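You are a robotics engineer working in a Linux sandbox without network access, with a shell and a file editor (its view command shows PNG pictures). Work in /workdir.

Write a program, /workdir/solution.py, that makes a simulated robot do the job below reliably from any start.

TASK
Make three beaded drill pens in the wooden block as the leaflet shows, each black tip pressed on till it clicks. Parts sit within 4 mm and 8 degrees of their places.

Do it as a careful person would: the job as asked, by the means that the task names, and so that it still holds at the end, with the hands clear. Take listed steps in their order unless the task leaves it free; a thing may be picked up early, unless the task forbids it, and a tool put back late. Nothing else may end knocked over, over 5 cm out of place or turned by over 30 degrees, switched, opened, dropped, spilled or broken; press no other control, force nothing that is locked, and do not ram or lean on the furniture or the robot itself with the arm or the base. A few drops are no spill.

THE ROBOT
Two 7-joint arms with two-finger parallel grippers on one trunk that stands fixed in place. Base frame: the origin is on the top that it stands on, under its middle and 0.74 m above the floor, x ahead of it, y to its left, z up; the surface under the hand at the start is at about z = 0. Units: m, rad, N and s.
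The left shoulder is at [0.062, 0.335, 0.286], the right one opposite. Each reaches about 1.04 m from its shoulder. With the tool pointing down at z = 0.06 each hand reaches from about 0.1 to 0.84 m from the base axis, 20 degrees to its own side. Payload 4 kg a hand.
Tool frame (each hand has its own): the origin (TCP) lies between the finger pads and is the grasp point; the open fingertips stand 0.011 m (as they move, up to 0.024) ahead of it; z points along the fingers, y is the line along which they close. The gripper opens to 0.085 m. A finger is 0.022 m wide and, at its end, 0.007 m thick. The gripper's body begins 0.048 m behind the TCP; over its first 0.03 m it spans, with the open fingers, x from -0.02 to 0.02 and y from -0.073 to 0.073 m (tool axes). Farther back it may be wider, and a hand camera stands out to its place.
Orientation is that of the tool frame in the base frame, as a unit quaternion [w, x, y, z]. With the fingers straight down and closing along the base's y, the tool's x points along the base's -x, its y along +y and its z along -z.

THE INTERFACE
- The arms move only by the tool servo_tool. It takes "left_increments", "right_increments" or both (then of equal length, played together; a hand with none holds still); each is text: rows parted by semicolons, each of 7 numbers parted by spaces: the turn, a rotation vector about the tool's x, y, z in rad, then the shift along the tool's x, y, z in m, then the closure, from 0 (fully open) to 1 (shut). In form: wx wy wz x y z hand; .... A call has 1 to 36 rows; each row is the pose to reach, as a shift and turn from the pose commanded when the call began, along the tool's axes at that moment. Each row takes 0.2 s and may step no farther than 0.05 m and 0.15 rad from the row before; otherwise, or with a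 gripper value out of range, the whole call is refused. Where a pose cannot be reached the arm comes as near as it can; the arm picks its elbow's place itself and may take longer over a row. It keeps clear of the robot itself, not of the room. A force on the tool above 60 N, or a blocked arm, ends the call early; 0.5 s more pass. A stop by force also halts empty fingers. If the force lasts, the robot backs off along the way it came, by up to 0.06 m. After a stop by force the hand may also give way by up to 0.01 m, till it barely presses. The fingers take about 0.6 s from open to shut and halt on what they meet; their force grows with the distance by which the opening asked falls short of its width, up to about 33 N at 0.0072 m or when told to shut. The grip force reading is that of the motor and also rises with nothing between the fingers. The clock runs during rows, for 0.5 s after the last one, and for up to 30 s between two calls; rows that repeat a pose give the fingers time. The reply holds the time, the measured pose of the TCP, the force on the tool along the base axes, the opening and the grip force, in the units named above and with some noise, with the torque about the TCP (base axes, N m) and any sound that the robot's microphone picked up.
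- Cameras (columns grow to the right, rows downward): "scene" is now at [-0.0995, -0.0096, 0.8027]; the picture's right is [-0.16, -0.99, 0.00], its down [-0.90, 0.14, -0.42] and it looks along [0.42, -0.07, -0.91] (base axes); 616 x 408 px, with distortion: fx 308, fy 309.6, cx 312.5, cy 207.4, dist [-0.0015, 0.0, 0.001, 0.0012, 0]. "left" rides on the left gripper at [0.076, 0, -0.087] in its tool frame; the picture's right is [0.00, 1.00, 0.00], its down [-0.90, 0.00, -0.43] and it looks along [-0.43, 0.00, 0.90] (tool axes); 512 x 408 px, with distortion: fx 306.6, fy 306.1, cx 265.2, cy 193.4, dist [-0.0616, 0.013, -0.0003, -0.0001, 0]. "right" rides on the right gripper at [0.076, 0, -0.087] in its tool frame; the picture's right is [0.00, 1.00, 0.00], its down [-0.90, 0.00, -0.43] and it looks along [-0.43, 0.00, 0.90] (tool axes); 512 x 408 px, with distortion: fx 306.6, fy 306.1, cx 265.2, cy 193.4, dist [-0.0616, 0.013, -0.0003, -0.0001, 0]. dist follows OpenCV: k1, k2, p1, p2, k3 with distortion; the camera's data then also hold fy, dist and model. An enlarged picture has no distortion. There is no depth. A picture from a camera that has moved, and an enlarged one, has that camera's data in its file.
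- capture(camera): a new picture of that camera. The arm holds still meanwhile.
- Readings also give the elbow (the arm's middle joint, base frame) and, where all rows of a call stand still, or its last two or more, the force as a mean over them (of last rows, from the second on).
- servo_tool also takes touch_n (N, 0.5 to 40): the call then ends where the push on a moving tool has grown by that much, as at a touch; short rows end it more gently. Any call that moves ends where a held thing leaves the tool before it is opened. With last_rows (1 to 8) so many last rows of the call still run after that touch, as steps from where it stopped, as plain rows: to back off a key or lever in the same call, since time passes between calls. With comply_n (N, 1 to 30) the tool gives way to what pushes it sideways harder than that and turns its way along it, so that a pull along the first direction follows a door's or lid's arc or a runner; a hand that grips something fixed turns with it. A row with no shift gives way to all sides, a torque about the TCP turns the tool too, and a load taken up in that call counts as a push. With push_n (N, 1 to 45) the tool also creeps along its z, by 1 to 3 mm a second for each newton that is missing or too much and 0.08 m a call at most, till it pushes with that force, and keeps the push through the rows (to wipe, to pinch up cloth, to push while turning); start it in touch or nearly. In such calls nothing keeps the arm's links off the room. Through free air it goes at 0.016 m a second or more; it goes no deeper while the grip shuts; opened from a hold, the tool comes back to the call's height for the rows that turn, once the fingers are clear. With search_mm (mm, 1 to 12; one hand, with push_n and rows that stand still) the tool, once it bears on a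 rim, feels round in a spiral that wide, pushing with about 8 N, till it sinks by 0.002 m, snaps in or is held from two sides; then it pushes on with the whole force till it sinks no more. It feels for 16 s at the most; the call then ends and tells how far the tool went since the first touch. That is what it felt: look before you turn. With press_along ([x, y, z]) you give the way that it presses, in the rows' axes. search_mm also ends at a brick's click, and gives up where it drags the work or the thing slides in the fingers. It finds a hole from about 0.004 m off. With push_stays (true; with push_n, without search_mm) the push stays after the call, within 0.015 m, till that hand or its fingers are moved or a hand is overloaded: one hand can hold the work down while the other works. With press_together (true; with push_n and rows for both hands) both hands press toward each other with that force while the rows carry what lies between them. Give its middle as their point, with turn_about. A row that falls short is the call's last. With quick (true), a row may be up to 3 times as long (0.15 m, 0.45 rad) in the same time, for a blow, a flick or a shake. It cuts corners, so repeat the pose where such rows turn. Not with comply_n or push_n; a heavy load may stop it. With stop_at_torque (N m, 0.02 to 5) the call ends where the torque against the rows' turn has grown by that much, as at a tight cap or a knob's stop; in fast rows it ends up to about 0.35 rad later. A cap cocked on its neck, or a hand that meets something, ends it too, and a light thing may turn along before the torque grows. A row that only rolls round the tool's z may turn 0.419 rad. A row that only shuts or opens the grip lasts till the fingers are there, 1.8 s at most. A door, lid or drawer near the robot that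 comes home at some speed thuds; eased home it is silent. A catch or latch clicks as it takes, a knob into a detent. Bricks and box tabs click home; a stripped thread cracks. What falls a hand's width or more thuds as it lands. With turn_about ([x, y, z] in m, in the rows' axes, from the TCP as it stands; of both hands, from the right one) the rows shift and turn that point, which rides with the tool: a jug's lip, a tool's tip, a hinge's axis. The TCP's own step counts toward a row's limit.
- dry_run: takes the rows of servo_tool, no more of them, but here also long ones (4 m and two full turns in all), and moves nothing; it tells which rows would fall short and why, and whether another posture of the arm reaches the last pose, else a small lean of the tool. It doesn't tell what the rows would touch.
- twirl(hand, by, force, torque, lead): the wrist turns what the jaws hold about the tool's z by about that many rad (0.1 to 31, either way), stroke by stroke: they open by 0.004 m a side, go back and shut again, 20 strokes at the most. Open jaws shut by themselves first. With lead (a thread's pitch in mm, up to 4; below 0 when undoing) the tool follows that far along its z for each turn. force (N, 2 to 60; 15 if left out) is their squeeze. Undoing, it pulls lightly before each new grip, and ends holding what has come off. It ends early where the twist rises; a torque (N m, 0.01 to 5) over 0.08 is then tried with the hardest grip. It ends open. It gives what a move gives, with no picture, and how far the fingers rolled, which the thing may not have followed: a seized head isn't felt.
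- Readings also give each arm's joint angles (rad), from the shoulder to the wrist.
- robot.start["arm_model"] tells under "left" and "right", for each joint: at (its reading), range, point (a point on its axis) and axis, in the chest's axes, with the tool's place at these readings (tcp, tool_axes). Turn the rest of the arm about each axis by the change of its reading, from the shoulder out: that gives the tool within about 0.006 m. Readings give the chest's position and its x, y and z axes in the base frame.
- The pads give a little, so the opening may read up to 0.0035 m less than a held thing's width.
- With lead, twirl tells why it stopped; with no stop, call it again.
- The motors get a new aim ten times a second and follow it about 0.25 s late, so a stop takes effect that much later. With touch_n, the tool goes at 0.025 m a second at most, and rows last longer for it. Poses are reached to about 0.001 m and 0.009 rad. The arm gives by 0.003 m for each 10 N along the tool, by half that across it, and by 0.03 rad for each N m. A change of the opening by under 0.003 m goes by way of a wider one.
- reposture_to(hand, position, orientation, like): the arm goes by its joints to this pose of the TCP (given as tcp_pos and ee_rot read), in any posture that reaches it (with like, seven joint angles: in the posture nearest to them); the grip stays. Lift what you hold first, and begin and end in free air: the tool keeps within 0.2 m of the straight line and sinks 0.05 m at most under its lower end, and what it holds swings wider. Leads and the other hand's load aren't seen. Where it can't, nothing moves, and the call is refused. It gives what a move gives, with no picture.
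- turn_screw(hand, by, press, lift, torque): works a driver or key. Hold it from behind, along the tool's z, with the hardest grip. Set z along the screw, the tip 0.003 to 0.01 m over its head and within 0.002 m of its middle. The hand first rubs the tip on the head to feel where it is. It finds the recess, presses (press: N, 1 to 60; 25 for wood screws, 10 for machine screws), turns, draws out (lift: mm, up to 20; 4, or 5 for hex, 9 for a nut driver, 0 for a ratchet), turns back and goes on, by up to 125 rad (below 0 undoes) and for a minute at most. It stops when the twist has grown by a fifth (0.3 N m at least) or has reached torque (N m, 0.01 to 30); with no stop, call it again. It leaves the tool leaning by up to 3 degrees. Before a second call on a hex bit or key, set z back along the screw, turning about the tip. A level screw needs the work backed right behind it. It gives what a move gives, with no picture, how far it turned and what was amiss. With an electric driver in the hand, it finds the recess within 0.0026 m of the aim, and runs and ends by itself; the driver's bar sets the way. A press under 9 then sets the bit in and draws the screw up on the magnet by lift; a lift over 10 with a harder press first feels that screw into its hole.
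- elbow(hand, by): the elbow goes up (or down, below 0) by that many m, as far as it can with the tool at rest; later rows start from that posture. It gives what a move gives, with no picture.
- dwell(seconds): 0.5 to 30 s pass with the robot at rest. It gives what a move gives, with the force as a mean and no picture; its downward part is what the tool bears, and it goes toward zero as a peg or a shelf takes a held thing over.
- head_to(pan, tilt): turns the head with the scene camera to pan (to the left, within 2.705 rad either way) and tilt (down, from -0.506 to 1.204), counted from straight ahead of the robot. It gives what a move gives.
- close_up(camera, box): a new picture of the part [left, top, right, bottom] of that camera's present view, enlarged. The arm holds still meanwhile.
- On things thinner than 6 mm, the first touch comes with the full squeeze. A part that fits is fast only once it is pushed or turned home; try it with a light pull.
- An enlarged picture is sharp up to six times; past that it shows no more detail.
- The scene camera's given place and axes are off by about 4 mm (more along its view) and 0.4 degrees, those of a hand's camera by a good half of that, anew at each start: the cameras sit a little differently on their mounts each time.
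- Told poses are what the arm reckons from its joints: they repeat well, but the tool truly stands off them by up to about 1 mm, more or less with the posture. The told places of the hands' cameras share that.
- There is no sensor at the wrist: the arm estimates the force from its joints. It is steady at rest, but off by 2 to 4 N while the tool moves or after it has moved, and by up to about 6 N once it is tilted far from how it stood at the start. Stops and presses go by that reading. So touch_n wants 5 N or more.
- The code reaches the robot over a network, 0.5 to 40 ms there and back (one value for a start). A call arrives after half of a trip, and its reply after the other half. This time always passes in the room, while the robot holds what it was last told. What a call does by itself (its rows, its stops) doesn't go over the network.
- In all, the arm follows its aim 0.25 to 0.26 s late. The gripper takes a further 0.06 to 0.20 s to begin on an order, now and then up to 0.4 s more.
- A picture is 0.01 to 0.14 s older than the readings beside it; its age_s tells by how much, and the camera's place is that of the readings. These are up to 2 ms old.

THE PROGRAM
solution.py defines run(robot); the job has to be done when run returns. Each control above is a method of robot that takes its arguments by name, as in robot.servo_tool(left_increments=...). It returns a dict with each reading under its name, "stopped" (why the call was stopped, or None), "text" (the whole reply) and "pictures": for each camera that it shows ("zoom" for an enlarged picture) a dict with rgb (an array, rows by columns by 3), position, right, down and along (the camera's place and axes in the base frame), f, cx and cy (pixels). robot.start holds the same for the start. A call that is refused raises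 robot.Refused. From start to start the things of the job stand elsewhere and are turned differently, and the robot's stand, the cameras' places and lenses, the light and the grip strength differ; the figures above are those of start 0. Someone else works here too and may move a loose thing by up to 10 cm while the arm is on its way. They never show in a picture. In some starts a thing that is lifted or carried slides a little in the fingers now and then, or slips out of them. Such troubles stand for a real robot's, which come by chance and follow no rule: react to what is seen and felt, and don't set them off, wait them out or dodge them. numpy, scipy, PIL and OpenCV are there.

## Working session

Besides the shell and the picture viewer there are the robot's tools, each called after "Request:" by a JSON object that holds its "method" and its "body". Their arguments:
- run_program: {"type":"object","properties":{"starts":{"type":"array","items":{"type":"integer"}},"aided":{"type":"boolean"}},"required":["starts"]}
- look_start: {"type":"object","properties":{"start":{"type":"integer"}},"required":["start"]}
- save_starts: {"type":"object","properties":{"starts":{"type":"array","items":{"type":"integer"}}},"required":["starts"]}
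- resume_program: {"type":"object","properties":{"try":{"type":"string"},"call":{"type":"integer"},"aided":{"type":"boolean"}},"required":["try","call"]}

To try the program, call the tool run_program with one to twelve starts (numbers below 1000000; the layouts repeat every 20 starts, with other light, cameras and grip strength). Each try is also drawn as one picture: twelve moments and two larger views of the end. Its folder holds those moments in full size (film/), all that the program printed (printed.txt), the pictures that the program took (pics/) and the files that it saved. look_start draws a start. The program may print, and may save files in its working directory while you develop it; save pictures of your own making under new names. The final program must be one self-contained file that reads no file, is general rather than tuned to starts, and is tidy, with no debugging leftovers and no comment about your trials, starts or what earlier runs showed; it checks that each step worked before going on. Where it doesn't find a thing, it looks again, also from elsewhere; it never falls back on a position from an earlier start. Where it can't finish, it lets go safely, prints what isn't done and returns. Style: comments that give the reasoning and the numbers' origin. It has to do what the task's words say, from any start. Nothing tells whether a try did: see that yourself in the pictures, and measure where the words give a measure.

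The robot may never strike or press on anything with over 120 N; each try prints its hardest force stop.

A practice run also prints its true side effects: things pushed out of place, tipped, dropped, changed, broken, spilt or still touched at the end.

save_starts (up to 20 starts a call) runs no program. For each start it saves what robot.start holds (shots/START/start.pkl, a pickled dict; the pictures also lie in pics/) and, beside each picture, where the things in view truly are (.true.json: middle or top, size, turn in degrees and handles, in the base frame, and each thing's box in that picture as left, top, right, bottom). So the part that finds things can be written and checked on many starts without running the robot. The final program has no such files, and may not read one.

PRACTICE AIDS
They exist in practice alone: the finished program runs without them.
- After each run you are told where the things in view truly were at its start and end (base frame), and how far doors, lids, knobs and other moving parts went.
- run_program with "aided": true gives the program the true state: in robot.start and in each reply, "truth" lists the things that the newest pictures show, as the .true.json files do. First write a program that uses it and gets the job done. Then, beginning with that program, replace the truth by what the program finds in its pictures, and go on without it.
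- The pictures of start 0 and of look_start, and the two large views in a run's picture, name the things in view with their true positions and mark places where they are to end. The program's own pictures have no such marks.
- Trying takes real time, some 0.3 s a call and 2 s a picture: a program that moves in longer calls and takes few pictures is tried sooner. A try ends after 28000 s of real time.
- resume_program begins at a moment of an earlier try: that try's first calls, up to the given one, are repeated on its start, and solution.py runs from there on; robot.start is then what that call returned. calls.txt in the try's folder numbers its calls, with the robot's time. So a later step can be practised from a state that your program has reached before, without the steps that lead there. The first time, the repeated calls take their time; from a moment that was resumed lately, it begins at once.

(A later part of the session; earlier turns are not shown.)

```bash
cd /workdir; sed -n 230,520p dev/p8_job.py; cat dev/q_trace.py
```

```text
            slid = [pose(guess[:3, 3] + axes @ [x, 0, z], turn(axes[:, 1], swing) @ guess[:3, :3])
                    for x, z, swing in zip(*grid((-0.005, 0.006, 0.005), (-0.008, 0.009, 0.004), (-0.3, 0.4, 0.3)))]
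            far = best_fit([Fit(shape.model, frame, np.multiply(spread, [2, 1, 2, 2, 4, 2]), axes) for frame in slid],
                           [view], FINE, cover)
            fit = far if far.score > fit.score + 0.05 else fit
        if fit.score < PRESENT:
            raise Trouble(f"the {arms.load.name} doesn't show between the fingers")
        arms.hold = np.linalg.inv(tool) @ fit.frame

    def measure_pen(self, hand, pen):
        """The move from where the pen, or its hole, is thought to be to where this hand sees it; None if
        it isn't there. Held part and pen are seen from one place, so the camera's errors cancel."""
        bench, arms, parts = self.bench, self.arms, self.bench.pens[pen]
        cover = [self.eyes.fingers(hand), (arms.load.shape.model, arms.tool(hand) @ arms.hold)]
        if parts:       # a barrel has a degree of play in its hole
            frame = parts[0].frame
            model = Model([apply(np.linalg.inv(frame) @ part.frame, piece)
                           for part in parts for piece in part.shape.pieces])
            view = self.eyes.close(hand, apply(frame, np.outer([COLLAR_AT, -BARREL.foot], Z)), 0.012)
            fit = best_fit([Fit(model, frame, [0.0018, 0.0018, 0.0004, 0.005, 0.005, 0])], [view], FINE,
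                           cover + bench.cover(frame[:3, 3], parts), 600)
        else:
            frame, view = bench.block, self.eyes.wide(hand)
            fit = best_fit([Fit(BLOCK_MODEL, frame, [0.002, 0.002, 0.0004, 0, 0, 0.005])], [view], FINE[:4],
                           cover + [(part.shape.model, part.frame) for part in sum(bench.pens, [])], 600)
        return fit.frame @ np.linalg.inv(frame) if fit.score > PRESENT else None

    def look_on_pen(self, hand, shape, seat):
        """How far above its seat a part sits and how far it is turned from it; None if it isn't on the pen."""
        cover = self.bench.cover(seat[:3, 3]) + [self.eyes.fingers(hand)]
        spread = [0.0006, 0.0006, 0.0015, 0.01, 0.01, 0.12 * bool(shape.period)]
        view = self.eyes.close(hand, apply(seat, shape.corners), 0.012)
        fit = best_fit([Fit(shape.model, seat, spread)], [view], FINE[1:], cover, 600)
        if fit.score < 0.5:
            rise = 0.02 if shape is BARREL else ROD_TOP - shape.foot - seat[2, 3]
            view = self.eyes.close(hand, np.vstack(apply(shifted(seat, np.outer([0, rise], Z)), shape.corners)), 0.008)
            fit = best_fit([Fit(shape.model, pose(seat[:3, 3] + up * Z, turn(Z, yaw) @ seat[:3, :3]), spread)
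                            for up, yaw in zip(*grid((0, rise, 0.003), (0, shape.period or 0.1, 0.26)))],
                           [view], FINE, cover)
        turned = fit.frame[:3, :3] @ seat[:3, :3].T
        yaw = wrap(np.arctan2(turned[1, 0], turned[0, 0]), shape.period) if shape.period else 0
        return (fit.frame[2, 3] - seat[2, 3], yaw) if fit.score > PRESENT else None


# ------------------------------------------------------------------------------------------------
# The job
# ------------------------------------------------------------------------------------------------

TOUCH = 8           # N; the force reading wanders by up to 4 N while the tool moves
SQUEEZE = 0.008     # asking for this much less than a part's width gives the full grip
LET_FALL = 0.001    # a part is let go this far above its place, so that it is never pushed against it
PRESS_LIMIT = 26    # N
TRIES = 7


class Job:
    def __init__(self, robot):
        self.arms = Arms(robot)
        self.scout = Scout(self.arms)
        self.hand = None        # the working hand

    @property
    def bench(self):
        return self.arms.bench

    def reach_for(self, colour, pen):
        """Bring a hand before a part of this colour and measure it from there: the closing line then lies
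        across the line of sight, so the part is centred between the pads however far off it truly is."""
        arms, scout = self.arms, self.scout
        for _ in range(6):
            parts = sorted(scout.find(colour), key=lambda part: part.position[1] if part.shape is BARREL
                           else -part.score - part.upright)
            parts.sort(key=lambda part: part.score < MEASURED)
            part, plan = next(((part, plan) for part in parts for plan in [plan_for(arms, part, pen)] if plan),
                              (parts[0], None))
            for _ in range(3):
                if plan:
                    self.hand = plan.hand
                    arms.bring(plan.hand, standoff(plan.pick), plan.width + 2 * FINGER_GAP)
                else:
                    self.hand = scout.look_at(part.position, 0.17)
                if self.hand is None:
                    raise Trouble(f"the {part.name} is out of reach")
                was_upright = part.upright
                if not scout.inspect(self.hand, part):
                    break
                again = plan and part.upright == was_upright and first_plan(arms, part, [plan.goal], inertia=2)
                plan = again or plan_for(arms, part, pen)
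                if plan is None:
                    raise Trouble(f"there is no room to take hold of the {part.name}")
                distance, angle = gap(arms.tool(self.hand), standoff(plan.pick))
                if plan.hand == self.hand and distance < 0.015 and angle < 0.45:
                    return part, plan
        raise Trouble(f"the {colour} part is never where it was seen")

    def grasp(self, pick, width):
        """From the standoff, go in along the fingers and shut them."""
        arms, hand = self.arms, self.hand
        arms.line(hand, standoff(pick, 0.035))
        if abs(arms.opening(hand) - width - 2 * FINGER_GAP) > 0.002:
            arms.set_opening(hand, width + 2 * FINGER_GAP)
        if arms.line(hand, pick, 0.004, touch_n=TOUCH):
            raise Trouble("the fingers met something on their way to the part")
        arms.settle(hand, pick)
        arms.set_opening(hand, width - SQUEEZE)
        if not arms.grips(hand) or not -0.0036 < arms.opening(hand) - width < 0.0025:
            raise Trouble(f"the fingers shut on {arms.opening(hand) * 1000:.0f} mm, not on the part")

    def pick_up(self, part, plan):
        arms, hand = self.arms, self.hand
        part.score = 0.5        # from here on it may be pushed or dropped
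        self.grasp(plan.pick, plan.width)
        arms.load, arms.hold = part, np.linalg.inv(arms.tool(hand)) @ part.frame
        arms.hold[1, 3] = 0
        self.bench.loose.remove(part)
        stopped = arms.line(hand, shifted(arms.tool(hand), 0.04 * Z), 0.01)
        if stopped:
            raise Trouble(f"lifting the {part.name}: {stopped}")

    def carry(self, goal, width):
        """Bring the held part above the handiest of the goal's spots, and tell which that is."""
        arms, hand = self.arms, self.hand
        solids = arms.obstacles(hand)
        tools, costs, joints = placings(hand, goal, arms.hold, width, solids)
        costs += 0.25 * np.abs(joints - inverse(hand, arms.tool(hand))[0]).max(-1)
        for i in np.argsort(costs)[:np.isfinite(costs).sum()]:
            above = shifted(tools[i], goal.rise * Z)
            if route(hand, arms.tool(hand), above, arms.outline(hand), solids):
                arms.travel(hand, above)
                arms.settle(hand, above)
                return tools[i] @ arms.hold
        raise Trouble(f"the {arms.load.name} can't be brought to its place as it is held")

    def aim(self, goal, width):
        """Carry the part above a spot and measure the hold there. If the part has slid, the hand must
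        stand otherwise than planned, so the way to put it down is chosen anew."""
        for _ in range(3):
            spot, hold = self.carry(goal, width), self.arms.hold
            self.scout.measure_hold(self.hand)
            distance, angle = gap(hold, self.arms.hold)
            if distance < 0.004 and angle < 0.15:
                break
        return spot

    def lower(self, spot, rise):
        """Line the part up above the spot and lower it gently; tell how far above the spot it stopped."""
        arms, hand = self.arms, self.hand
        tool = spot @ np.linalg.inv(arms.hold)
        above = shifted(tool, (rise - 0.008) * Z)
        arms.line(hand, above)
        arms.settle(hand, above)
        arms.line(hand, shifted(tool, LET_FALL * Z), 0.0025, touch_n=TOUCH)
        return arms.tool(hand)[2, 3] - tool[2, 3]

    def release(self, width):
        arms, hand = self.arms, self.hand
        arms.load = None
        arms.set_opening(hand, max(arms.opening(hand), width) + 2 * RELEASE_GAP)
        back = standoff(arms.tool(hand))
        arms.line(hand, back, 0.01)
        arms.line(hand, back)

    def set_down(self, goal, width):
        part, spot = self.arms.load, self.aim(goal, width)
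        self.lower(spot, goal.rise)
        self.release(width)
        part.frame = spot
        self.bench.loose.append(part)

    def press(self, clicks):
        """Push straight down till the tip clicks; tell whether it did. That takes about 10 N over the last
        4 mm. The arm gives way sideways as it pushes, so each small step aims at the same line again."""
        arms, hand = self.arms, self.hand
        start = arms.tool(hand)
        for _ in range(16):
            sunk = start[2, 3] - arms.tool(hand)[2, 3]
            if arms.clicks > clicks or sunk > 0.010 or arms.force(hand)[2] > PRESS_LIMIT:
                break
            arms.line(hand, shifted(start, -(sunk + 0.0015) * Z))
        if arms.clicks == clicks:
            arms.line(hand, shifted(arms.tool(hand), 0.0004 * max(arms.force(hand)[2], 0) * Z))     # ease off
        return arms.clicks > clicks

    def thread(self, goal, width):
        """Lower the held part onto the pen, and tell where its seat is as this hand sees it. If it stops
        on the rim, it is lifted and tried a little nearer or farther: that is what a picture tells worst."""
        arms, hand, scout = self.arms, self.hand, self.scout
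        planned, clicks = self.aim(goal, width), arms.clicks
        for nudge in (0, 0.0012, -0.0012, 0.0024, -0.0024):
            move = scout.measure_pen(hand, goal.pen)
            if move is None and not nudge:
                raise Trouble("the pen isn't where it was")
            if move is None:        # the part has stuck and taken the pen up with it: straight down again
                self.lower(shifted(arms.tool(hand) @ arms.hold, -goal.rise * Z), goal.rise)
                break
            seat = shifted(planned, apply(move, [goal.mouth])[0] - goal.mouth)
            sight = unit((seat[:3, 3] - scout.eyes.lens(hand).position) * [1, 1, 0])
            short = self.lower(shifted(seat, nudge * sight), goal.rise)
            if goal.shape is TIP:
                arms.set_opening(hand, 0)
                self.press(clicks)
                short = (arms.tool(hand) @ arms.hold)[2, 3] - seat[2, 3]
            if arms.clicks > clicks or short < goal.entry - 0.003 or not arms.grips(hand):
                break
            arms.line(hand, shifted(arms.tool(hand), (goal.rise - short) * Z), 0.005)
            scout.measure_hold(hand)
        else:
            raise Trouble(f"the {arms.load.name} doesn't go on")
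        return seat

    def put_on_pen(self, goal, width):
        """Thread the part and look at it. If it hangs above its seat or is turned, it is taken again."""
        arms, hand, part, clicks = self.arms, self.hand, self.arms.load, self.arms.clicks
        seat = self.thread(goal, width)
        home = seat @ np.linalg.inv(arms.hold)
        for last in (False, False, False, True):
            self.release(width)
            seen = self.scout.look_on_pen(hand, part.shape, seat)
            if seen is None:
                raise Trouble(f"the {part.name} isn't on its pen")
            rise, yaw = seen
            unclicked = part.shape is TIP and arms.clicks == clicks
            if last or (rise < 0.0025 and abs(yaw) < 0.09 and not unclicked):
                break
            self.grasp(pose(seat[:3, 3] + rise * Z, turn(Z, yaw) @ seat[:3, :3]) @ np.linalg.inv(arms.hold), width)
            arms.line(hand, shifted(home, max(rise, 0) * Z))
            arms.line(hand, home, 0.0025, touch_n=TOUCH)
            if unclicked:
                self.press(clicks)
        if last:
            print(f"Not sure that the {part.name} on pen {goal.pen + 1} sits as it should.")
        part.frame = self.bench.seat(goal.pen, part.shape) @ pose(rotation=turn(Z, yaw))
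        self.bench.pens[goal.pen].append(part)

    def let_go(self):
        """After trouble: set down what the hand still holds, and draw it back open."""
        arms, hand, part = self.arms, self.hand, self.arms.load
        if part and arms.grips(hand):
            try:
                spots = standing_spots(self.bench, part) + lying_spots(self.bench, part)
                return self.set_down(Goal(part.shape, spots), arms.opening(hand))
            except Trouble as trouble:
                print(f"Then {trouble}.")
        if hand and not arms.rests(hand):
            self.release(0.01)

    def add(self, pen, colour):
        """Put a part of this colour on the pen; tell whether it is there now."""
        for _ in range(TRIES):
            try:
                part, plan = self.reach_for(colour, pen)
                self.pick_up(part, plan)
                if plan.goal.pen is None:
                    self.set_down(plan.goal, plan.width)
                else:
                    self.put_on_pen(plan.goal, plan.width)
                    return True
            except Hopeless:
                raise
            except Trouble as trouble:
                print(f"Pen {pen + 1}, {colour} {SHAPE_OF[colour].kind}: {trouble}.")
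                self.let_go()
                self.scout.survey()
        return False

    def make_pens(self):
        """Follow the leaflet step by step. A pen that lacks a part gets none of those that go above it."""
        self.scout.get_bearings()
        for done, step in enumerate(STEPS):
            for pen, colour in enumerate(step):
                if len(self.bench.pens[pen]) == done:
                    self.add(pen, colour)


def run(robot):
    job = Job(robot)
    try:
        job.make_pens()
        job.arms.rest_both()
    except Trouble as trouble:
        print(f"Stopped: {trouble}.")
    for pen in range(3):
        lacking = [step[pen] for step in STEPS[len(job.bench.pens[pen]) if job.bench else 0:]]
        if lacking:
            print(f"Not done: pen {pen + 1} from the left lacks its",
                  ", ".join(f"{colour} {SHAPE_OF[colour].kind}" for colour in lacking))


# ---- development tracer (never part of the final program) ----
import sys as _sys, time as _time, pickle as _pickle, os as _os, traceback as _tb
from PIL import Image as _Image
np.set_printoptions(precision=1, suppress=True, linewidth=200)
_T = dict(f=None, n=0, job=None, fits=[], truth=None)
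def _log(*a):
    j = _T['job']; print('%6.1f' % (j.arms.reply.get('clock', 0) if j else 0), *a, file=_T['f'], flush=True)
def _mname(m):
    for s, n in ((BARREL, 'barrel'), (GRIP, 'grip'), (TALL_BEAD, 'tall'), (WIDE_BEAD, 'wide'), (TIP, 'tip')):
        if m is s.model: return n
    return 'board' if m is BOARD_MODEL else 'bench' if m is BENCH_MODEL else 'block' if m is BLOCK_MODEL else 'other'
_best_fit = best_fit
def best_fit(fits, views, blurs, cover=(), draws=300):
    fit = _best_fit(fits, views, blurs, cover, draws)
    fr = _sys._getframe(1); names = []
    while fr and len(names) < 4: names.append(fr.f_code.co_name); fr = fr.f_back
    if 'sightings' not in names and 'notice' not in names:
        who = [n for n in names if n not in ('judged', 'identify', 'refit')][0]; v = views[-1]; im = v.rgb.copy()
        p, _, w = fit.model.seen(fit.frame, v, cover)
        for u in v.project(p): cv2.circle(im, (int(round(u[0])), int(round(u[1]))), 1, (0, 255, 0), -1)
        _T['n'] += 1; _Image.fromarray(im).save('f%03d_%s.jpg' % (_T['n'], who), quality=90)
        o = fit.mean * fit.spread
        _log('   fit#%d %s %s n=%d score %.2f' % (_T['n'], who, _mname(fit.model), len(fits), fit.score), 'mm', o[:3] * 1000, 'deg', np.degrees(o[3:]))
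        j = _T['job']
        if _T.get('keep') and len(views) == 1:
            _T['fits'].append(dict(n=_T['n'], who=who, png=cv2.imencode('.png', v.rgb)[1], cam=(v.told, v.frame, v.focal, v.centre, v.distortion), shape=_mname(fit.model), guess=fit.guess, frame=fit.frame, score=fit.score,
                hand=j.hand, tool=j.hand and j.arms.tool(j.hand), opening=j.hand and j.arms.opening(j.hand), hold=j.arms.hold, load=j.arms.load and j.arms.load.colour, bench=j.bench and j.bench.frame,
                pens=j.bench and [[(q.colour, q.frame) for q in pen] for pen in j.bench.pens], truth=_T['truth']))
    return fit
_call = Arms.call
def _traced_call(self, control, **a):
    r = _call(self, control, **a); _T['truth'] = r.get('truth', _T['truth']); _T['calls'] = _T.get('calls', 0) + 1
    h = a.get('hand') or ('left' if 'left_increments' in a else 'right')
    extra = [l for l in r['text'].split('\n') if any(k in l.lower() for k in ('heard',))]
    if r.get('stopped') or extra or ('touch_n' in a and np.abs(self.force(h)).max() > 5) or control == 'reposture_to':
        _log('   call', _T['calls'], control, h[0], {k: v for k, v in a.items() if k.endswith('_n')}, 'stop:', r.get('stopped'), 'z %.1f' % (self.tool(h)[2, 3] * 1000), 'F', self.force(h), 'w %.1f' % (self.opening(h) * 1000), *extra)
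    return r
Arms.call = _traced_call
def _wrap(owner, name, show):
    f = getattr(owner, name) if isinstance(owner, type) else globals()[name]
    def g(*a, **k):
        t = _time.process_time()
        try: r = f(*a, **k)
        except Trouble as e:
            if not getattr(e, 'told', 0): _log('!! TROUBLE in', name, '-', e, '(call %d)' % _T['calls']); e.told = 1
            raise
        s = show(r, *a)
        if s is not None: _log(name, s, '[%.0fs cpu]' % (_time.process_time() - t) if _time.process_time() - t > 2 else '')
        return r
    setattr(owner, name, g) if isinstance(owner, type) else globals().__setitem__(name, g)
def _p(p): return '%s%s%s:%.2f' % (p.colour[:3], (p.position * 1000).round().astype(int).tolist(), '' if p.upright else 'L', p.score)
def _pl(pl): return pl and '%s cost %.1f tilt %.0f w%.0f %s' % (pl.hand, pl.cost, np.degrees(tilt_of(pl.pick)), pl.width * 1000, 'LAY' if pl.goal.pen is None else '')
_wrap(None, 'plan_for', lambda r, a, p, pen: '%s -> %s' % (_p(p), _pl(r)))
_wrap(None, 'notice', lambda r, v, b, k: ' '.join(_p(p) for p in b.loose).replace(', ', ','))
_wrap(None, 'camera_correction', lambda r, *a: '%.2f %s' % (r[1], r[0][:3, 3] * 1000))
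_wrap(Scout, 'inspect', lambda r, s, h, p: '%s %s' % (r, _p(p)))
_wrap(Scout, 'look_on_pen', lambda r, *a: r and 'rise %.1f yaw %.1f' % (r[0] * 1000, np.degrees(r[1])) or 'None')
_wrap(Job, 'press', lambda r, j, *a: '%s F %s z %.1f' % (r, j.arms.force(j.hand), j.arms.tool(j.hand)[2, 3] * 1000))
_wrap(Scout, 'look_at', lambda r, s, p, *a: '%s %s' % (r, p * 1000))
_wrap(Job, 'reach_for', lambda r, *a: _pl(r[1]))
_wrap(Job, 'grasp', lambda r, j, *a: 'w %.1f N %.0f' % (j.arms.opening(j.hand) * 1000, j.arms.reply[j.hand + '_grip_force']))
_wrap(Job, 'carry', lambda r, j, *a: 'tilt %.0f' % np.degrees(tilt_of(j.arms.tool(j.hand))))
_wrap(Job, 'lower', lambda r, *a: 'short %.1f' % (r * 1000))
_wrap(Job, 'add', lambda r, j, pen, c: '===== pen %d %s %s (call %d)' % (pen, c, r, _T['calls']))
for _n in ('pick_up', 'put_on_pen', 'set_down', 'let_go', 'make_pens'): _wrap(Job, _n, lambda *a: None)
_init = Job.__init__
def _traced_init(self, robot): _init(self, robot); _T['job'] = self
Job.__init__ = _traced_init
_run = run
def run(robot):
    _T['f'] = open('trace.txt', 'w'); _T['keep'] = True; t = _time.time()
    try: _run(robot)
    except Exception: _log(_tb.format_exc()); print(_tb.format_exc()[-700:])
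    finally:
        _log('END real %.0f' % (_time.time() - t)); _pickle.dump(_T['fits'], open('fits.pkl', 'wb'))
```

```bash
cd /workdir; cat runs/015_start2/printed.txt; grep -v "^.*fit#.*inspect" runs/015_start2/trace.txt | cut -c1-220 | head -120
```

```text
Pen 1, silver barrel: the pen isn't where it was.
Then the silver barrel doesn't show between the fingers.
Pen 1, silver barrel: reposture_to was refused: it found no way there; nothing moved.
Pen 1, silver barrel: the pen isn't where it was.
Then the silver barrel can't be brought to its place as it is held.
Pen 1, silver barrel: there is no room to take hold of the silver barrel.
Pen 3, silver barrel: there is no room to take hold of the silver barrel.
Pen 3, silver barrel: the silver part is never where it was seen.
Pen 3, silver barrel: the silver barrel is out of reach.
Pen 3, silver barrel: the silver barrel is out of reach.
Pen 3, silver barrel: the silver barrel is out of reach.
Pen 3, silver barrel: the silver barrel is out of reach.
Pen 3, silver barrel: the silver barrel is out of reach.
Not done: pen 1 from the left lacks its silver barrel, lilac grip, red bead, orange bead, yellow bead, black tip
Not done: pen 3 from the left lacks its silver barrel, lilac grip, purple bead, pink bead, white bead, black tip
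   0.0    fit#1 find_block bench n=8 score 0.59 mm [0.4 1.5 0. ] deg [0.  0.  4.3]
   0.0    fit#2 find_leaflet other n=8 score 0.53 mm [-2.1  4.3 -0. ] deg [ 0.   0.3 -0.8]
  12.7 camera_correction 0.68 [0.2 0.7 4.5] 
  12.7 camera_correction 0.74 [-0.1 -1.  -0.8] 
  19.2 look_at right [246.4 145.5  49. ] 
  19.2    fit#3 measure_bench bench n=9 score 0.65 mm [ 7.   9.5 -0.1] deg [0.  0.  0.3]
  23.5    fit#4 survey bench n=1 score 0.74 mm [-7.2 -0.2  0.5] deg [-0.1  0.3 -0.3]
  23.5 notice lil[388,417,26]:0.77 lil[328,404,26]:0.75 lil[368,297,26]:0.74 bla[321,-240,21]:0.62 bla[175,-271,12]:0.58 bla[326,-72,21]:0.57 red[384,78,16]:0.51 sil[236,425,34]L:0.49 blu[140,-119,8]:0.48 whi[150,56,8]:0
  23.5 plan_for sil[237, 305, 34]L:0.45 -> right cost 1.5 tilt 0 w3 LAY [3s cpu]
  47.2 inspect True sil[237, 304, 34]L:1.00 
  47.2 reach_for right cost 1.0 tilt 0 w3 LAY [4s cpu]
  54.5 grasp w 2.9 N 23 
  63.5 carry tilt 0 
  63.5    fit#7 measure_hold barrel n=1 score 0.47 mm [ 0.7 -1.5  1. ] deg [-0.5 -0.1  0. ]
  63.5    fit#8 measure_hold barrel n=45 score 0.47 mm [ 1.4 -1.5 -6.9] deg [-0.5  0.6  0. ]
  69.5 lower short 2.0 
  73.0 plan_for sil[270, 305, 34]L:0.50 -> right cost 4.5 tilt 27 w3  
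  81.8 inspect True sil[268, 304, 34]L:1.00 
  81.8 reach_for right cost 4.0 tilt 27 w3  [3s cpu]
  89.6 grasp w 2.9 N 22 
 103.1    call 64 reposture_to r {} stop: None z 168.8 F [ 1.2  0.9 -0.2] w 2.9
 105.3 carry tilt 65 
 105.3    fit#11 measure_hold barrel n=1 score 0.42 mm [ 1.1 -1.8 -1.4] deg [-0.2 -0.1  0. ]
 105.3    fit#12 measure_hold barrel n=45 score 0.44 mm [ 5.2 -1.6 -6.2] deg [0.2 6.2 0. ]
 105.3    fit#13 measure_pen block n=1 score 0.22 mm [ 0.3 -1.8 -0. ] deg [-0.  -0.  -0.1]
 105.3 !! TROUBLE in put_on_pen - the pen isn't where it was (call 69)
 113.6 carry tilt 27 
 113.6    fit#14 measure_hold barrel n=1 score 0.30 mm [-1.5  1.6  0.1] deg [-0.  -0.1  0. ]
 113.6    fit#15 measure_hold barrel n=45 score 0.34 mm [ 2.9  0.6 -1.7] deg [-1.1  4.7 -0. ]
 113.6 !! TROUBLE in set_down - the silver barrel doesn't show between the fingers (call 74)
 121.6    fit#16 survey board n=1 score 0.72 mm [-0.  -0.2  0. ] deg [-0.  0.  0.]
 121.6    fit#17 survey block n=1 score 0.83 mm [-0.1  0.2  0. ] deg [0. 0. 0.]
 121.6 notice lil[328,404,26]:0.76 lil[369,297,26]:0.75 lil[387,417,26]:0.73 bla[321,-240,21]:0.63 bla[326,-73,21]:0.60 bla[176,-271,12]:0.55 sil[237,425,34]L:0.53 red[383,78,17]:0.51 sil[244,375,14]L:0.49 sil[285,360,14
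 121.6 plan_for sil[275, 346, 44]L:0.43 -> left cost 3.4 tilt 44 w3  
 156.3    call 92 reposture_to l {} stop: None z 104.5 F [ 2.3 -2.   0.5] w 85.1
 158.6 notice lil[367,296,26]:0.77 bla[321,-240,21]:0.63 bla[326,-73,21]:0.60 bla[176,-271,12]:0.55 red[383,78,17]:0.51 sil[244,375,14]L:0.49 whi[150,56,7]:0.47 lil[328,403,26]:0.47 tea[410,-215,15]:0.47 ora[330,43,15]:0
 158.6 inspect False sil[275, 346, 44]L:0.43 [13s cpu]
 158.6 plan_for sil[244, 375, 14]L:0.49 -> None [3s cpu]
 158.6 plan_for sil[246, 436, 14]L:0.42 -> None [3s cpu]
 158.6 plan_for sil[194, 456, 14]L:0.38 -> right cost 4.9 tilt 23 w3 LAY [2s cpu]
 190.3 notice lil[367,296,26]:0.77 bla[321,-240,21]:0.63 bla[326,-73,21]:0.60 sil[231,426,14]L:0.60 sil[220,355,14]L:0.59 bla[176,-271,12]:0.55 red[383,78,17]:0.51 sil[244,375,14]L:0.49 whi[150,56,7]:0.47 lil[328,403,26]
 190.3 inspect False sil[194, 456, 14]L:0.38 [11s cpu]
 190.3 plan_for sil[220, 355, 14]L:0.59 -> None [2s cpu]
 190.3 plan_for sil[244, 375, 14]L:0.49 -> None [3s cpu]
 190.3 plan_for sil[231, 426, 14]L:0.60 -> None [2s cpu]
 190.3 plan_for sil[246, 436, 14]L:0.42 -> None [3s cpu]
 216.6 look_at right [219.7 355.   14. ] 
 216.6 inspect True sil[237, 363, 34]L:1.00 
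 216.6 plan_for sil[237, 363, 34]L:1.00 -> right cost 1.9 tilt 10 w3 LAY [3s cpu]
 224.1    call 109 reposture_to r {} stop: None z 93.5 F [-0.6  0.5 -1. ] w 30.1
 227.4 inspect True sil[236, 364, 34]L:1.00 
 227.4 reach_for right cost 1.8 tilt 10 w3 LAY [49s cpu]
 234.1 grasp w 2.9 N 22 
 243.1 carry tilt 5 
 243.1    fit#26 measure_hold barrel n=1 score 0.45 mm [ 0.7 -1.8  0.3] deg [-0.1  0.4  0. ]
 243.1    fit#27 measure_hold barrel n=45 score 0.40 mm [ 1.3 -1.1 -3.5] deg [-1.1 -0.  -0. ]
 249.3 lower short 2.1 
 252.8 plan_for sil[270, 305, 34]L:0.50 -> right cost 4.1 tilt 33 w3  
 257.3 inspect True sil[271, 303, 34]L:1.00 
 257.3 reach_for right cost 4.7 tilt 31 w3  
 266.1 grasp w 2.9 N 23 
 267.6 !! TROUBLE in carry - reposture_to was refused: it found no way there; nothing moved (call 145)
 270.8 carry tilt 32 
 270.8    fit#30 measure_hold barrel n=1 score 0.49 mm [ 0.7 -1.5 -1. ] deg [0.3 0.6 0. ]
 270.8    fit#31 measure_hold barrel n=45 score 0.48 mm [ 2.7 -1.4  4.9] deg [  0.2 -11.8   0. ]
 277.0 lower short 1.8 
 286.8    fit#32 survey board n=1 score 0.73 mm [ 0.1 -0.2  0. ] deg [ 0.  0. -0.]
 286.8    fit#33 survey block n=1 score 0.83 mm [-0. -0.  0.] deg [0. 0. 0.]
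 286.8 notice lil[328,404,26]:0.76 lil[388,417,26]:0.75 lil[369,297,26]:0.74 bla[321,-240,21]:0.62 sil[231,426,14]L:0.60 bla[326,-73,21]:0.57 sil[270,306,34]L:0.56 bla[175,-271,12]:0.56 sil[279,314,14]L:0.55 sil[237,425,
 286.8 plan_for sil[270, 306, 34]L:0.56 -> right cost 4.5 tilt 27 w3  
 323.6 inspect True sil[270, 305, 34]L:1.00 
 323.6 reach_for right cost 4.0 tilt 27 w3  [3s cpu]
 331.3 grasp w 2.9 N 22 
 344.7    call 185 reposture_to r {} stop: None z 168.5 F [1.9 1.1 0.9] w 2.9
 346.9 carry tilt 65 
 346.9    fit#36 measure_hold barrel n=1 score 0.39 mm [ 1.  -1.6 -0.4] deg [-0.4 -0.1  0. ]
 346.9    fit#37 measure_hold barrel n=45 score 0.40 mm [ 4.3 -1.4 -4.4] deg [-0.  5. -0.]
 346.9    fit#38 measure_pen block n=1 score 0.19 mm [-3.9 -2.   0.1] deg [-0. -0.  0.]
 346.9 !! TROUBLE in put_on_pen - the pen isn't where it was (call 190)
 346.9 !! TROUBLE in carry - the silver barrel can't be brought to its place as it is held (call 190)
 356.5    fit#39 survey board n=1 score 0.74 mm [0.  0.1 0. ] deg [-0.  0. -0.]
 356.5    fit#40 survey block n=1 score 0.82 mm [ 0. -0.  0.] deg [ 0. -0. -0.]
 356.5 notice lil[328,404,26]:0.76 lil[369,297,26]:0.74 lil[387,417,26]:0.73 bla[321,-240,21]:0.61 sil[231,426,14]L:0.60 bla[326,-73,21]:0.58 bla[175,-271,12]:0.57 sil[285,360,14]L:0.55 sil[279,314,14]L:0.55 sil[237,425,
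 356.5 plan_for sil[279, 314, 14]L:0.55 -> right cost 4.0 tilt 4 w3 LAY [3s cpu]
 393.5 inspect True sil[258, 327, 42]L:1.00 
 401.2 inspect True sil[261, 358, 14]L:1.00 
 401.2 plan_for sil[261, 358, 14]L:1.00 -> None [3s cpu]
 401.2 !! TROUBLE in reach_for - there is no room to take hold of the silver barrel (call 217)
 414.4    fit#48 survey board n=1 score 0.74 mm [ 0. -0.  0.] deg [ 0. -0.  0.]
 414.4    fit#49 survey block n=1 score 0.82 mm [-0. -0. -0.] deg [-0.  0.  0.]
 414.4 notice sil[261,358,14]L:1.00 lil[387,417,26]:0.77 lil[328,404,26]:0.76 lil[369,297,26]:0.73 bla[321,-240,21]:0.62 bla[326,-73,21]:0.60 sil[231,426,14]L:0.60 bla[176,-271,12]:0.57 sil[236,425,34]L:0.55 sil[285,360,
 414.4 plan_for sil[261, 358, 14]L:1.00 -> None [3s cpu]
 414.4 plan_for sil[285, 360, 14]L:0.55 -> None [3s cpu]
 414.4 plan_for sil[244, 375, 14]L:0.49 -> None [3s cpu]
 414.4 plan_for sil[236, 425, 34]L:0.55 -> right cost 3.2 tilt 20 w3 LAY [4s cpu]
 451.3 inspect True sil[237, 424, 34]L:1.00 
 451.3 reach_for right cost 2.7 tilt 20 w3 LAY [14s cpu]
 459.7 grasp w 2.9 N 22 
 468.9 carry tilt 10 
 468.9    fit#52 measure_hold barrel n=1 score 0.42 mm [ 0.8 -1.5  1.2] deg [ 0.2 -0.1  0. ]
 468.9    fit#53 measure_hold barrel n=45 score 0.37 mm [ 1.3 -0.9  1.3] deg [-0.9 -0.2  0. ]
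 474.9 lower short 1.0 
 479.2 add ===== pen 0 silver False (call 258) [227s cpu]
 479.2 plan_for sil[261, 358, 14]L:1.00 -> None 
 479.2 plan_for sil[270, 305, 34]L:0.50 -> right cost 4.6 tilt 31 w3  
 484.1 inspect True sil[271, 302, 34]L:1.00 
 484.1 reach_for right cost 4.6 tilt 31 w3  
 491.4 grasp w 2.9 N 23 
 501.7 carry tilt 60 
 501.7    fit#56 measure_hold barrel n=1 score 0.53 mm [-0.3 -0.5 -4.1] deg [ 0.6  0.5 -0. ]
 504.8 carry tilt 60 
 504.8    fit#57 measure_hold barrel n=1 score 0.55 mm [-0.1 -0.4  0.2] deg [-0.1 -0.   0. ]
 504.8    fit#58 measure_pen block n=1 score 0.58 mm [ 1.1 -0.8 -0.2] deg [-0.   0.  -0.1]
 512.2 lower short 1.9 
 515.8    fit#59 look_on_pen barrel n=1 score 0.62 mm [-0.3 -0.1  0.3] deg [ 0.1  0.1 -0. ]
 515.8 look_on_pen rise 0.3 yaw 0.0 
 515.8 add ===== pen 1 silver True (call 290) [3s cpu]
 515.8 plan_for sil[261, 358, 14]L:1.00 -> None [4s cpu]
 515.8 plan_for sil[285, 360, 14]L:0.55 -> None [4s cpu]
 515.8 plan_for sil[244, 375, 14]L:0.49 -> None [4s cpu]
```

```bash
cd /workdir; cat runs/015_start13/printed.txt; grep -v "^.*fit#.*inspect" runs/015_start13/trace.txt | cut -c1-220 | head -90; cat dev/mont.py dev/sum.py dev/mk.sh dev/b.sh
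```

```text
Pen 1, silver barrel: the silver barrel can't be brought to its place as it is held.
Pen 2, lilac grip: there is no room to take hold of the lilac grip.
Pen 2, lilac grip: there is no room to take hold of the lilac grip.
Pen 2, lilac grip: there is no room to take hold of the lilac grip.
Pen 2, lilac grip: there is no room to take hold of the lilac grip.
Pen 2, lilac grip: there is no room to take hold of the lilac grip.
Pen 2, lilac grip: there is no room to take hold of the lilac grip.
Pen 2, lilac grip: there is no room to take hold of the lilac grip.
Pen 3, lilac grip: there is no room to take hold of the lilac grip.
Pen 3, lilac grip: there is no room to take hold of the lilac grip.
Pen 3, lilac grip: there is no room to take hold of the lilac grip.
Pen 3, lilac grip: there is no room to take hold of the lilac grip.
Pen 3, lilac grip: there is no room to take hold of the lilac grip.
Pen 3, lilac grip: there is no room to take hold of the lilac grip.
Pen 3, lilac grip: there is no room to take hold of the lilac grip.
Not done: pen 2 from the left lacks its lilac grip, green bead, teal bead, blue bead, black tip
Not done: pen 3 from the left lacks its lilac grip, purple bead, pink bead, white bead, black tip
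   0.0    fit#1 find_block bench n=8 score 0.60 mm [-2.8  1.3 -0. ] deg [-0.  -0.  -0.1]
   0.0    fit#2 find_leaflet other n=8 score 0.47 mm [-2.3  4.5  0. ] deg [-0.  -0.4 -4.8]
  12.3 camera_correction 0.69 [ 0.1 -0.1 -1. ] 
  12.3 camera_correction 0.80 [-1.6  1.2 -3.9] 
  18.3    call 7 reposture_to r {} stop: None z 160.4 F [ 0.3 -1.1 -0.4] w 85.3
  21.9 look_at right [303.2  97.3  49. ] 
  21.9    fit#3 measure_bench bench n=9 score 0.67 mm [ 8.6  7.9 -0.3] deg [-0.  0. -0.]
  25.3    fit#4 survey bench n=1 score 0.76 mm [-0.5  1.6  3.9] deg [-0.   0.3  0.1]
  25.3 notice lil[234,169,26]:0.73 bla[160,-32,12]:0.60 bla[266,-272,21]:0.56 bla[415,-41,21]:0.56 sil[286,375,34]L:0.53 pur[179,-350,7]:0.49 yel[378,-119,17]:0.46 sil[285,255,34]L:0.46 blu[173,52,8]L:0.45 sil[286,315,34
  25.3 plan_for sil[285, 255, 34]L:0.46 -> right cost 4.5 tilt 10 w3  
  51.8 inspect True sil[285, 254, 34]L:1.00 
  51.8 reach_for right cost 3.9 tilt 10 w3  [2s cpu]
  59.0 grasp w 2.7 N 31 
  60.5 !! TROUBLE in carry - the silver barrel can't be brought to its place as it is held (call 35)
  63.7 carry tilt 9 
  63.7    fit#7 measure_hold barrel n=1 score 0.42 mm [-0.2 -1.  -0.9] deg [ 0.5 -0.7  0. ]
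  63.7    fit#8 measure_hold barrel n=45 score 0.33 mm [-1.  -0.2 -2.9] deg [1.3 3.4 0. ]
  69.9 lower short 0.2 
  78.6    fit#9 survey board n=1 score 0.74 mm [-0.  -0.3 -0. ] deg [-0. -0.  0.]
  78.6    fit#10 survey block n=1 score 0.82 mm [-0.3 -0.  -0. ] deg [ 0.  -0.   0.1]
  78.6 notice lil[234,169,26]:0.72 bla[415,-41,21]:0.60 bla[160,-32,12]:0.59 sil[285,375,34]L:0.53 bla[266,-272,21]:0.53 sil[284,256,34]L:0.47 yel[378,-119,17]:0.46 pur[179,-350,8]:0.46 blu[173,52,8]L:0.45 gre[422,-294,1
  78.6 plan_for sil[284, 256, 34]L:0.47 -> right cost 4.5 tilt 10 w3  
 104.5 inspect True sil[285, 255, 34]L:1.00 
 104.5 reach_for right cost 3.8 tilt 10 w3  
 112.0 grasp w 2.7 N 32 
 120.7    call 73 reposture_to r {} stop: None z 219.7 F [-0.9 -3.3  0.1] w 2.7
 123.8 carry tilt 80 
 123.8    fit#13 measure_hold barrel n=1 score 0.46 mm [ 1.4 -0.9 -0.6] deg [ 0.1 -0.9 -0. ]
 123.8    fit#14 measure_hold barrel n=45 score 0.40 mm [-0.5 -0.8  1. ] deg [ 0.2 -2.3  0. ]
 123.8    fit#15 measure_pen block n=1 score 0.49 mm [-0.  -0.6 -0. ] deg [0. 0. 0.]
 131.8 lower short 1.2 
 135.3    fit#16 look_on_pen barrel n=1 score 0.69 mm [ 0.1  0.1 -0.2] deg [-0.1  0.   0. ]
 135.3 look_on_pen rise -0.2 yaw 0.0 
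 135.3 add ===== pen 0 silver True (call 88) [24s cpu]
 135.3 plan_for sil[286, 315, 34]L:0.41 -> right cost 0.4 tilt 0 w3 LAY [6s cpu]
 148.7 inspect True sil[285, 314, 34]L:1.00 
 148.7 reach_for right cost 0.3 tilt 0 w3 LAY [7s cpu]
 155.4 grasp w 2.7 N 32 
 160.2 carry tilt 0 
 160.2    fit#19 measure_hold barrel n=1 score 0.50 mm [ 0.1 -1.   0.4] deg [-0.  -0.8  0. ]
 160.2    fit#20 measure_hold barrel n=45 score 0.51 mm [-2.8 -0.7 -1. ] deg [-0.1 11.4  0. ]
 166.6 lower short 1.4 
 170.1 plan_for sil[285, 255, 34]L:0.50 -> right cost 4.2 tilt 22 w3  
 174.1    call 114 reposture_to r {} stop: None z 91.0 F [ 1.  -1.1 -0.4] w 9.9
 177.6 inspect True sil[286, 254, 34]L:1.00 
 177.6 reach_for right cost 4.2 tilt 22 w3  
 184.7 grasp w 2.7 N 31 
 192.3 carry tilt 70 
 192.3    fit#23 measure_hold barrel n=1 score 0.43 mm [ 0.6 -0.9 -0.1] deg [ 0. -0. -0.]
 192.3    fit#24 measure_hold barrel n=45 score 0.39 mm [ 4.4 -0.5 -2.5] deg [ 0.5  1.5 -0. ]
 192.3    fit#25 measure_pen block n=1 score 0.51 mm [ 1.1 -0.2 -0.1] deg [0.  0.  0.8]
 199.3 lower short 1.5 
 202.8    fit#26 look_on_pen barrel n=1 score 0.61 mm [-0.5 -0.2  0.8] deg [-0.   0.2  0. ]
 202.8 look_on_pen rise 0.8 yaw 0.0 
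 202.8 add ===== pen 1 silver True (call 138) [11s cpu]
 202.8 plan_for sil[285, 375, 34]L:0.53 -> right cost 1.9 tilt 11 w3 LAY [8s cpu]
 217.5 inspect True sil[285, 374, 33]L:1.00 
 217.5 reach_for right cost 1.8 tilt 11 w3 LAY [9s cpu]
 224.8 grasp w 2.7 N 31 
 233.7 carry tilt 7 
 233.7    fit#29 measure_hold barrel n=1 score 0.29 mm [ 0.3 -0.  -1.1] deg [-0.  -0.1  0. ]
 233.7    fit#30 measure_hold barrel n=45 score 0.39 mm [ 0.3 -0.2 -0.9] deg [ 0.2 -1.5 -0. ]
 238.1 carry tilt 11 
 238.1    fit#31 measure_hold barrel n=1 score 0.34 mm [-0.6  0.1  0.3] deg [ 0.2 -0.2  0. ]
 238.1    fit#32 measure_hold barrel n=45 score 0.34 mm [-0.2  0.1  0.5] deg [ 0.2  0.3 -0. ]
 244.4    call 165 servo_tool r {'touch_n': 8} stop: None z 43.2 F [ 0.2 -1.9  6.1] w 2.7
 244.4 lower short 6.3 
 248.3 plan_for sil[319, 255, 34]L:0.50 -> right cost 4.6 tilt 33 w3  [2s cpu]
 254.5 inspect True sil[320, 255, 34]L:1.00 
 254.5 reach_for right cost 4.9 tilt 27 w3  [5s cpu]
 263.3 grasp w 2.7 N 31 
 273.2 carry tilt 65 
 273.2    fit#35 measure_hold barrel n=1 score 0.38 mm [-0.5 -0.5  0.9] deg [ 0.4 -0.7  0. ]
 273.2    fit#36 measure_hold barrel n=45 score 0.40 mm [ 4.8 -0.5 -2.3] deg [ 0.4 -0.5  0. ]
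 273.2    fit#37 measure_pen block n=1 score 0.59 mm [-0.2 -0.3  0. ] deg [ 0.  -0.   0.1]
 280.4 lower short 0.5 
 284.0    fit#38 look_on_pen barrel n=1 score 0.64 mm [ 0.2 -0.4 -0.8] deg [-0.1 -0.1  0. ]
 284.0 look_on_pen rise -0.8 yaw 0.0 
 284.0 add ===== pen 2 silver True (call 194) [17s cpu]
 284.0 plan_for lil[234, 169, 26]:0.72 -> right cost 0.9 tilt 0 w18  
 290.6 inspect True lil[234, 168, 26]:1.00 
 290.6 reach_for right cost 0.9 tilt 0 w18  
 297.3 grasp w 17.7 N 24 
 302.5 carry tilt 0 
 302.5    fit#40 measure_hold grip n=1 score 0.76 mm [ 0.6 -0.9  0.4] deg [-0.3  0.1 -0. ]
 302.5    fit#41 measure_pen other n=1 score 0.58 mm [-0.2 -0.8 -0.1] deg [-0.1 -0.1 -0. ]
 314.7 lower short 0.7 
 317.9    fit#42 look_on_pen grip n=1 score 0.77 mm [-0.  -0.3  0.5] deg [0.  0.2 0. ]
 317.9 look_on_pen rise 0.5 yaw 0.0 
 317.9 add ===== pen 0 lilac True (call 222) 
import sys,glob
from PIL import Image, ImageDraw
def mont(files,cols=3,w=512,out='/tmp/a.png'):
    ims=[Image.open(f).convert('RGB') for f in files]
    h=int(w*0.8)
    W=Image.new('RGB',(w*cols,h*((len(ims)+cols-1)//cols)))
    for i,(im,f) in enumerate(zip(ims,files)):
        s=min(w/im.width,h/im.height); im=im.resize((int(im.width*s),int(im.height*s)),Image.LANCZOS)
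        ImageDraw.Draw(im).text((3,3),f.split('/')[-1][:-4],fill=(255,0,0))
        W.paste(im,((i%cols)*w,(i//cols)*h))
    W.save(out)
if __name__=='__main__':
    run=sorted(glob.glob('/workdir/runs/%s*'%sys.argv[1]))[-1]
    cols=int(sys.argv[2]); w=int(sys.argv[3])
    fs=[]
    for a in sys.argv[4:]:
        if a=='all': fs+=sorted(glob.glob(run+'/pics/*.png'))[3:]
        elif '-' in a and a[0].isdigit():
            lo,hi=map(int,a.split('-')); fs+=[f for f in sorted(glob.glob(run+'/pics/*.png'),key=lambda f:int(f.split('/')[-1].split('_')[0])) if lo<=int(f.split('/')[-1].split('_')[0])<=hi]
        elif a.isdigit(): fs+=sorted(glob.glob(run+'/pics/%03d_*.png'%int(a)))
        else: fs+=sorted(glob.glob(run+'/'+a))
    mont(fs,cols,w)
# brief of a batch: python dev/sum.py RUNPREFIX
import sys,glob,re
for d in sorted(glob.glob('/workdir/runs/%s_*'%sys.argv[1]),key=lambda d:int(d.split('start')[-1])):
    try: L=open(d+'/trace.txt').read().split('\n')
    except FileNotFoundError: print(d,'no trace'); continue
    adds=[l for l in L if '=====' in l]; ok=sum('True' in l for l in adds)
    N=[int(m.group(1)) for l in L for m in [re.search(r'grasp w \S+ N (\d+)',l)] if m]
    print('##',d.split('/')[-1],'added',ok,L[-2].strip(),'grip',N and max(N),'LAY',sum('reach_for' in l and 'LAY' in l for l in L),'looks',sum(' look_at ' in l for l in L)-1)
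    for l in L:
        m=re.search(r'look_on_pen rise (\S+) yaw (\S+)',l); s=re.search(r'lower short (\S+)',l); f=re.search(r'(measure_hold|measure_pen|look_on_pen) (\S+) n=(\d+) score (\S+)',l)
        if ('!!' in l or 'Error' in l or 'inspect False' in l or ('heard' in l and 'snap' not in l) or 'press False' in l or 'look_on_pen None' in l or (m and (abs(float(m.group(1)))>2 or abs(float(m.group(2)))>5))
            or (s and float(s.group(1))>5.5) or (f and (float(f.group(4))<0.42 or int(f.group(3))>1)) or ('stop: ' in l and 'stop: None' not in l and 'touch_n' not in l)): print('  ',l.strip()[:150])
#!/bin/bash
cd /workdir; dev/b.sh dev/p[0-8]*.py dev/q_trace.py && python -c "import solution" && (python -m pyflakes solution.py 2>/dev/null | head)
#!/bin/bash
cd /workdir; cat "$@" > solution.py; python3 -m py_compile solution.py
```

```bash
cd /workdir; python dev/mont.py 015_start2 3 600 'f007*' 'f011*' 'f012*' 'f013*' 'f014*' 'f038*'; grep -v "^.*fit#.*inspect" runs/015_start13/trace.txt | cut -c1-260 | sed -n 90,135p
```

```text
 317.9 add ===== pen 0 lilac True (call 222) 
 317.9 plan_for lil[420, 510, 18]L:0.43 -> right cost 4.7 tilt 40 w18  
 324.5 notice bla[415,-41,21]:0.60 bla[160,-32,12]:0.59 bla[266,-272,21]:0.53 yel[378,-119,17]:0.46 pur[179,-350,8]:0.46 blu[173,52,8]L:0.45 gre[422,-294,16]:0.45 pin[222,128,16]:0.42 whi[137,63,7]:0.42 tea[445,-99,16]:0.41 red[484,32,7]:0.39 ora[250,-203,16]:
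 324.5 inspect False lil[420, 510, 18]L:0.43 
 330.8    fit#45 survey board n=1 score 0.49 mm [11.3  4.6 -0. ] deg [-0.   0.  -0.8]
 330.8    fit#46 survey block n=1 score 0.07 mm [11.7 -0.7  0. ] deg [ 0.   0.  -0.9]
 330.8    fit#47 find_block block n=8 score 0.52 mm [-2.5  7.9 -0. ] deg [-0.   0.  -2.8]
 330.8    fit#48 survey block n=1 score 0.76 mm [-1.1 -1.1 -0. ] deg [-0.  0. -0.]
 330.8 notice bla[425,-10,21]:0.61 bla[160,-32,12]:0.59 bla[273,-239,21]:0.54 pur[179,-350,8]:0.47 gre[428,-263,17]:0.46 ora[258,-170,16]:0.46 yel[387,-88,17]:0.45 blu[173,52,8]L:0.44 pin[234,162,15]:0.42 whi[137,63,7]:0.42 red[493,35,8]L:0.40 tea[454,-69,16]:
 354.6 look_at left [120.9 472.7  15.7] 
 354.6 notice bla[425,-10,21]:0.61 bla[273,-239,21]:0.54 bla[38,33,7]L:0.47 pur[179,-350,8]:0.47 gre[428,-263,17]:0.46 ora[258,-170,16]:0.46 yel[387,-88,17]:0.45 blu[173,52,8]L:0.44 pin[234,162,15]:0.42 whi[137,63,7]:0.42 red[493,35,8]L:0.40 tea[454,-69,16]:0.
 354.6 plan_for lil[126, 29, 12]L:0.27 -> right cost 5.5 tilt 23 w18  
 368.7 notice bla[425,-10,21]:0.61 bla[160,-33,12]:0.55 bla[273,-239,21]:0.54 bla[38,33,7]L:0.47 pur[179,-350,8]:0.47 gre[428,-263,17]:0.46 ora[258,-170,16]:0.46 yel[387,-88,17]:0.45 pin[234,162,15]:0.42 red[493,35,8]L:0.40 blu[173,52,8]L:0.40 tea[454,-69,16]:
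 368.7 inspect False lil[126, 29, 12]L:0.27 
 373.2    fit#51 survey board n=1 score 0.73 mm [ 0.4 27.8  0. ] deg [0. 0. 0.]
 373.2    fit#52 survey block n=1 score 0.79 mm [-0. -0.  0.] deg [0. 0. 0.]
 373.2 notice bla[160,-32,12]:0.59 bla[425,-11,21]:0.58 bla[273,-239,21]:0.54 pur[179,-350,8]:0.51 yel[387,-88,17]:0.48 bla[38,33,7]L:0.47 gre[428,-263,17]:0.47 pin[234,161,15]:0.44 blu[173,52,8]L:0.44 ora[258,-170,16]:0.42 tea[454,-69,16]:0.41 lil[428,540,9]L
 373.2 plan_for lil[428, 540, 9]L:0.41 -> None [12s cpu]
 409.6 look_at left [427.7 539.9   8.9] 
 409.6 inspect True lil[418, 532, 15]L:1.00 
 409.6 plan_for lil[418, 532, 15]L:1.00 -> None [13s cpu]
 409.6 !! TROUBLE in reach_for - there is no room to take hold of the lilac grip (call 266)
 430.8    fit#56 survey board n=1 score 0.73 mm [ 0. -0.  0.] deg [-0.  0. -0.]
 430.8    fit#57 survey block n=1 score 0.76 mm [-0.2 -0.   0. ] deg [0. 0. 0.]
 430.8 notice lil[418,532,15]L:1.00 bla[424,-11,21]:0.58 bla[160,-32,12]:0.56 bla[273,-239,21]:0.53 pur[179,-350,8]:0.49 yel[387,-88,16]:0.48 bla[38,33,7]L:0.47 gre[429,-263,16]:0.47 ora[258,-170,15]:0.45 blu[173,52,8]L:0.44 pin[234,161,16]:0.43 whi[137,63,7]:
 430.8 plan_for lil[418, 532, 15]L:1.00 -> None [13s cpu]
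 466.4 look_at left [418.5 532.1  15.3] 
 466.4 inspect True lil[418, 534, 9]L:1.00 
 466.4 plan_for lil[418, 534, 9]L:1.00 -> None [11s cpu]
 466.4 !! TROUBLE in reach_for - there is no room to take hold of the lilac grip (call 285)
 484.6    fit#60 survey board n=1 score 0.73 mm [ 0. -0.  0.] deg [-0.  0. -0.]
 484.6    fit#61 survey block n=1 score 0.76 mm [ 0.1 -0.   0. ] deg [ 0.  0. -0.]
 484.6 notice lil[418,534,9]L:1.00 bla[425,-11,21]:0.59 bla[160,-32,12]:0.58 bla[273,-239,21]:0.53 yel[387,-88,17]:0.50 pur[179,-350,8]:0.49 gre[429,-263,17]:0.48 bla[38,33,7]L:0.47 blu[172,52,8]L:0.44 ora[258,-170,16]:0.43 whi[137,63,8]:0.41 pin[234,162,16]:0
 484.6 plan_for lil[418, 534, 9]L:1.00 -> None [9s cpu]
 512.4 look_at left [417.5 533.9   8.9] 
 512.4 inspect True lil[418, 534, 9]L:1.00 
 512.4 plan_for lil[418, 534, 9]L:1.00 -> None [13s cpu]
 512.4 !! TROUBLE in reach_for - there is no room to take hold of the lilac grip (call 304)
 531.4    fit#66 survey board n=1 score 0.73 mm [0. 0. 0.] deg [ 0.  0. -0.]
 531.4    fit#67 survey block n=1 score 0.76 mm [-0.  0.  0.] deg [ 0.  0. -0.]
 531.4 notice lil[418,534,9]L:1.00 bla[425,-11,21]:0.60 bla[160,-32,12]:0.56 bla[273,-239,21]:0.53 yel[387,-88,17]:0.50 pur[179,-350,7]:0.49 gre[429,-263,16]:0.48 bla[38,33,7]L:0.47 ora[258,-170,16]:0.45 blu[173,52,8]L:0.44 pin[234,162,15]:0.41 whi[137,63,7]:0
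 531.4 plan_for lil[418, 534, 9]L:1.00 -> None [13s cpu]
 561.7 look_at left [418.  534.    9.2] 
 561.7 inspect True lil[418, 533, 9]L:1.00 
 561.7 plan_for lil[418, 533, 9]L:1.00 -> None [13s cpu]
 561.7 !! TROUBLE in reach_for - there is no room to take hold of the lilac grip (call 323)
```

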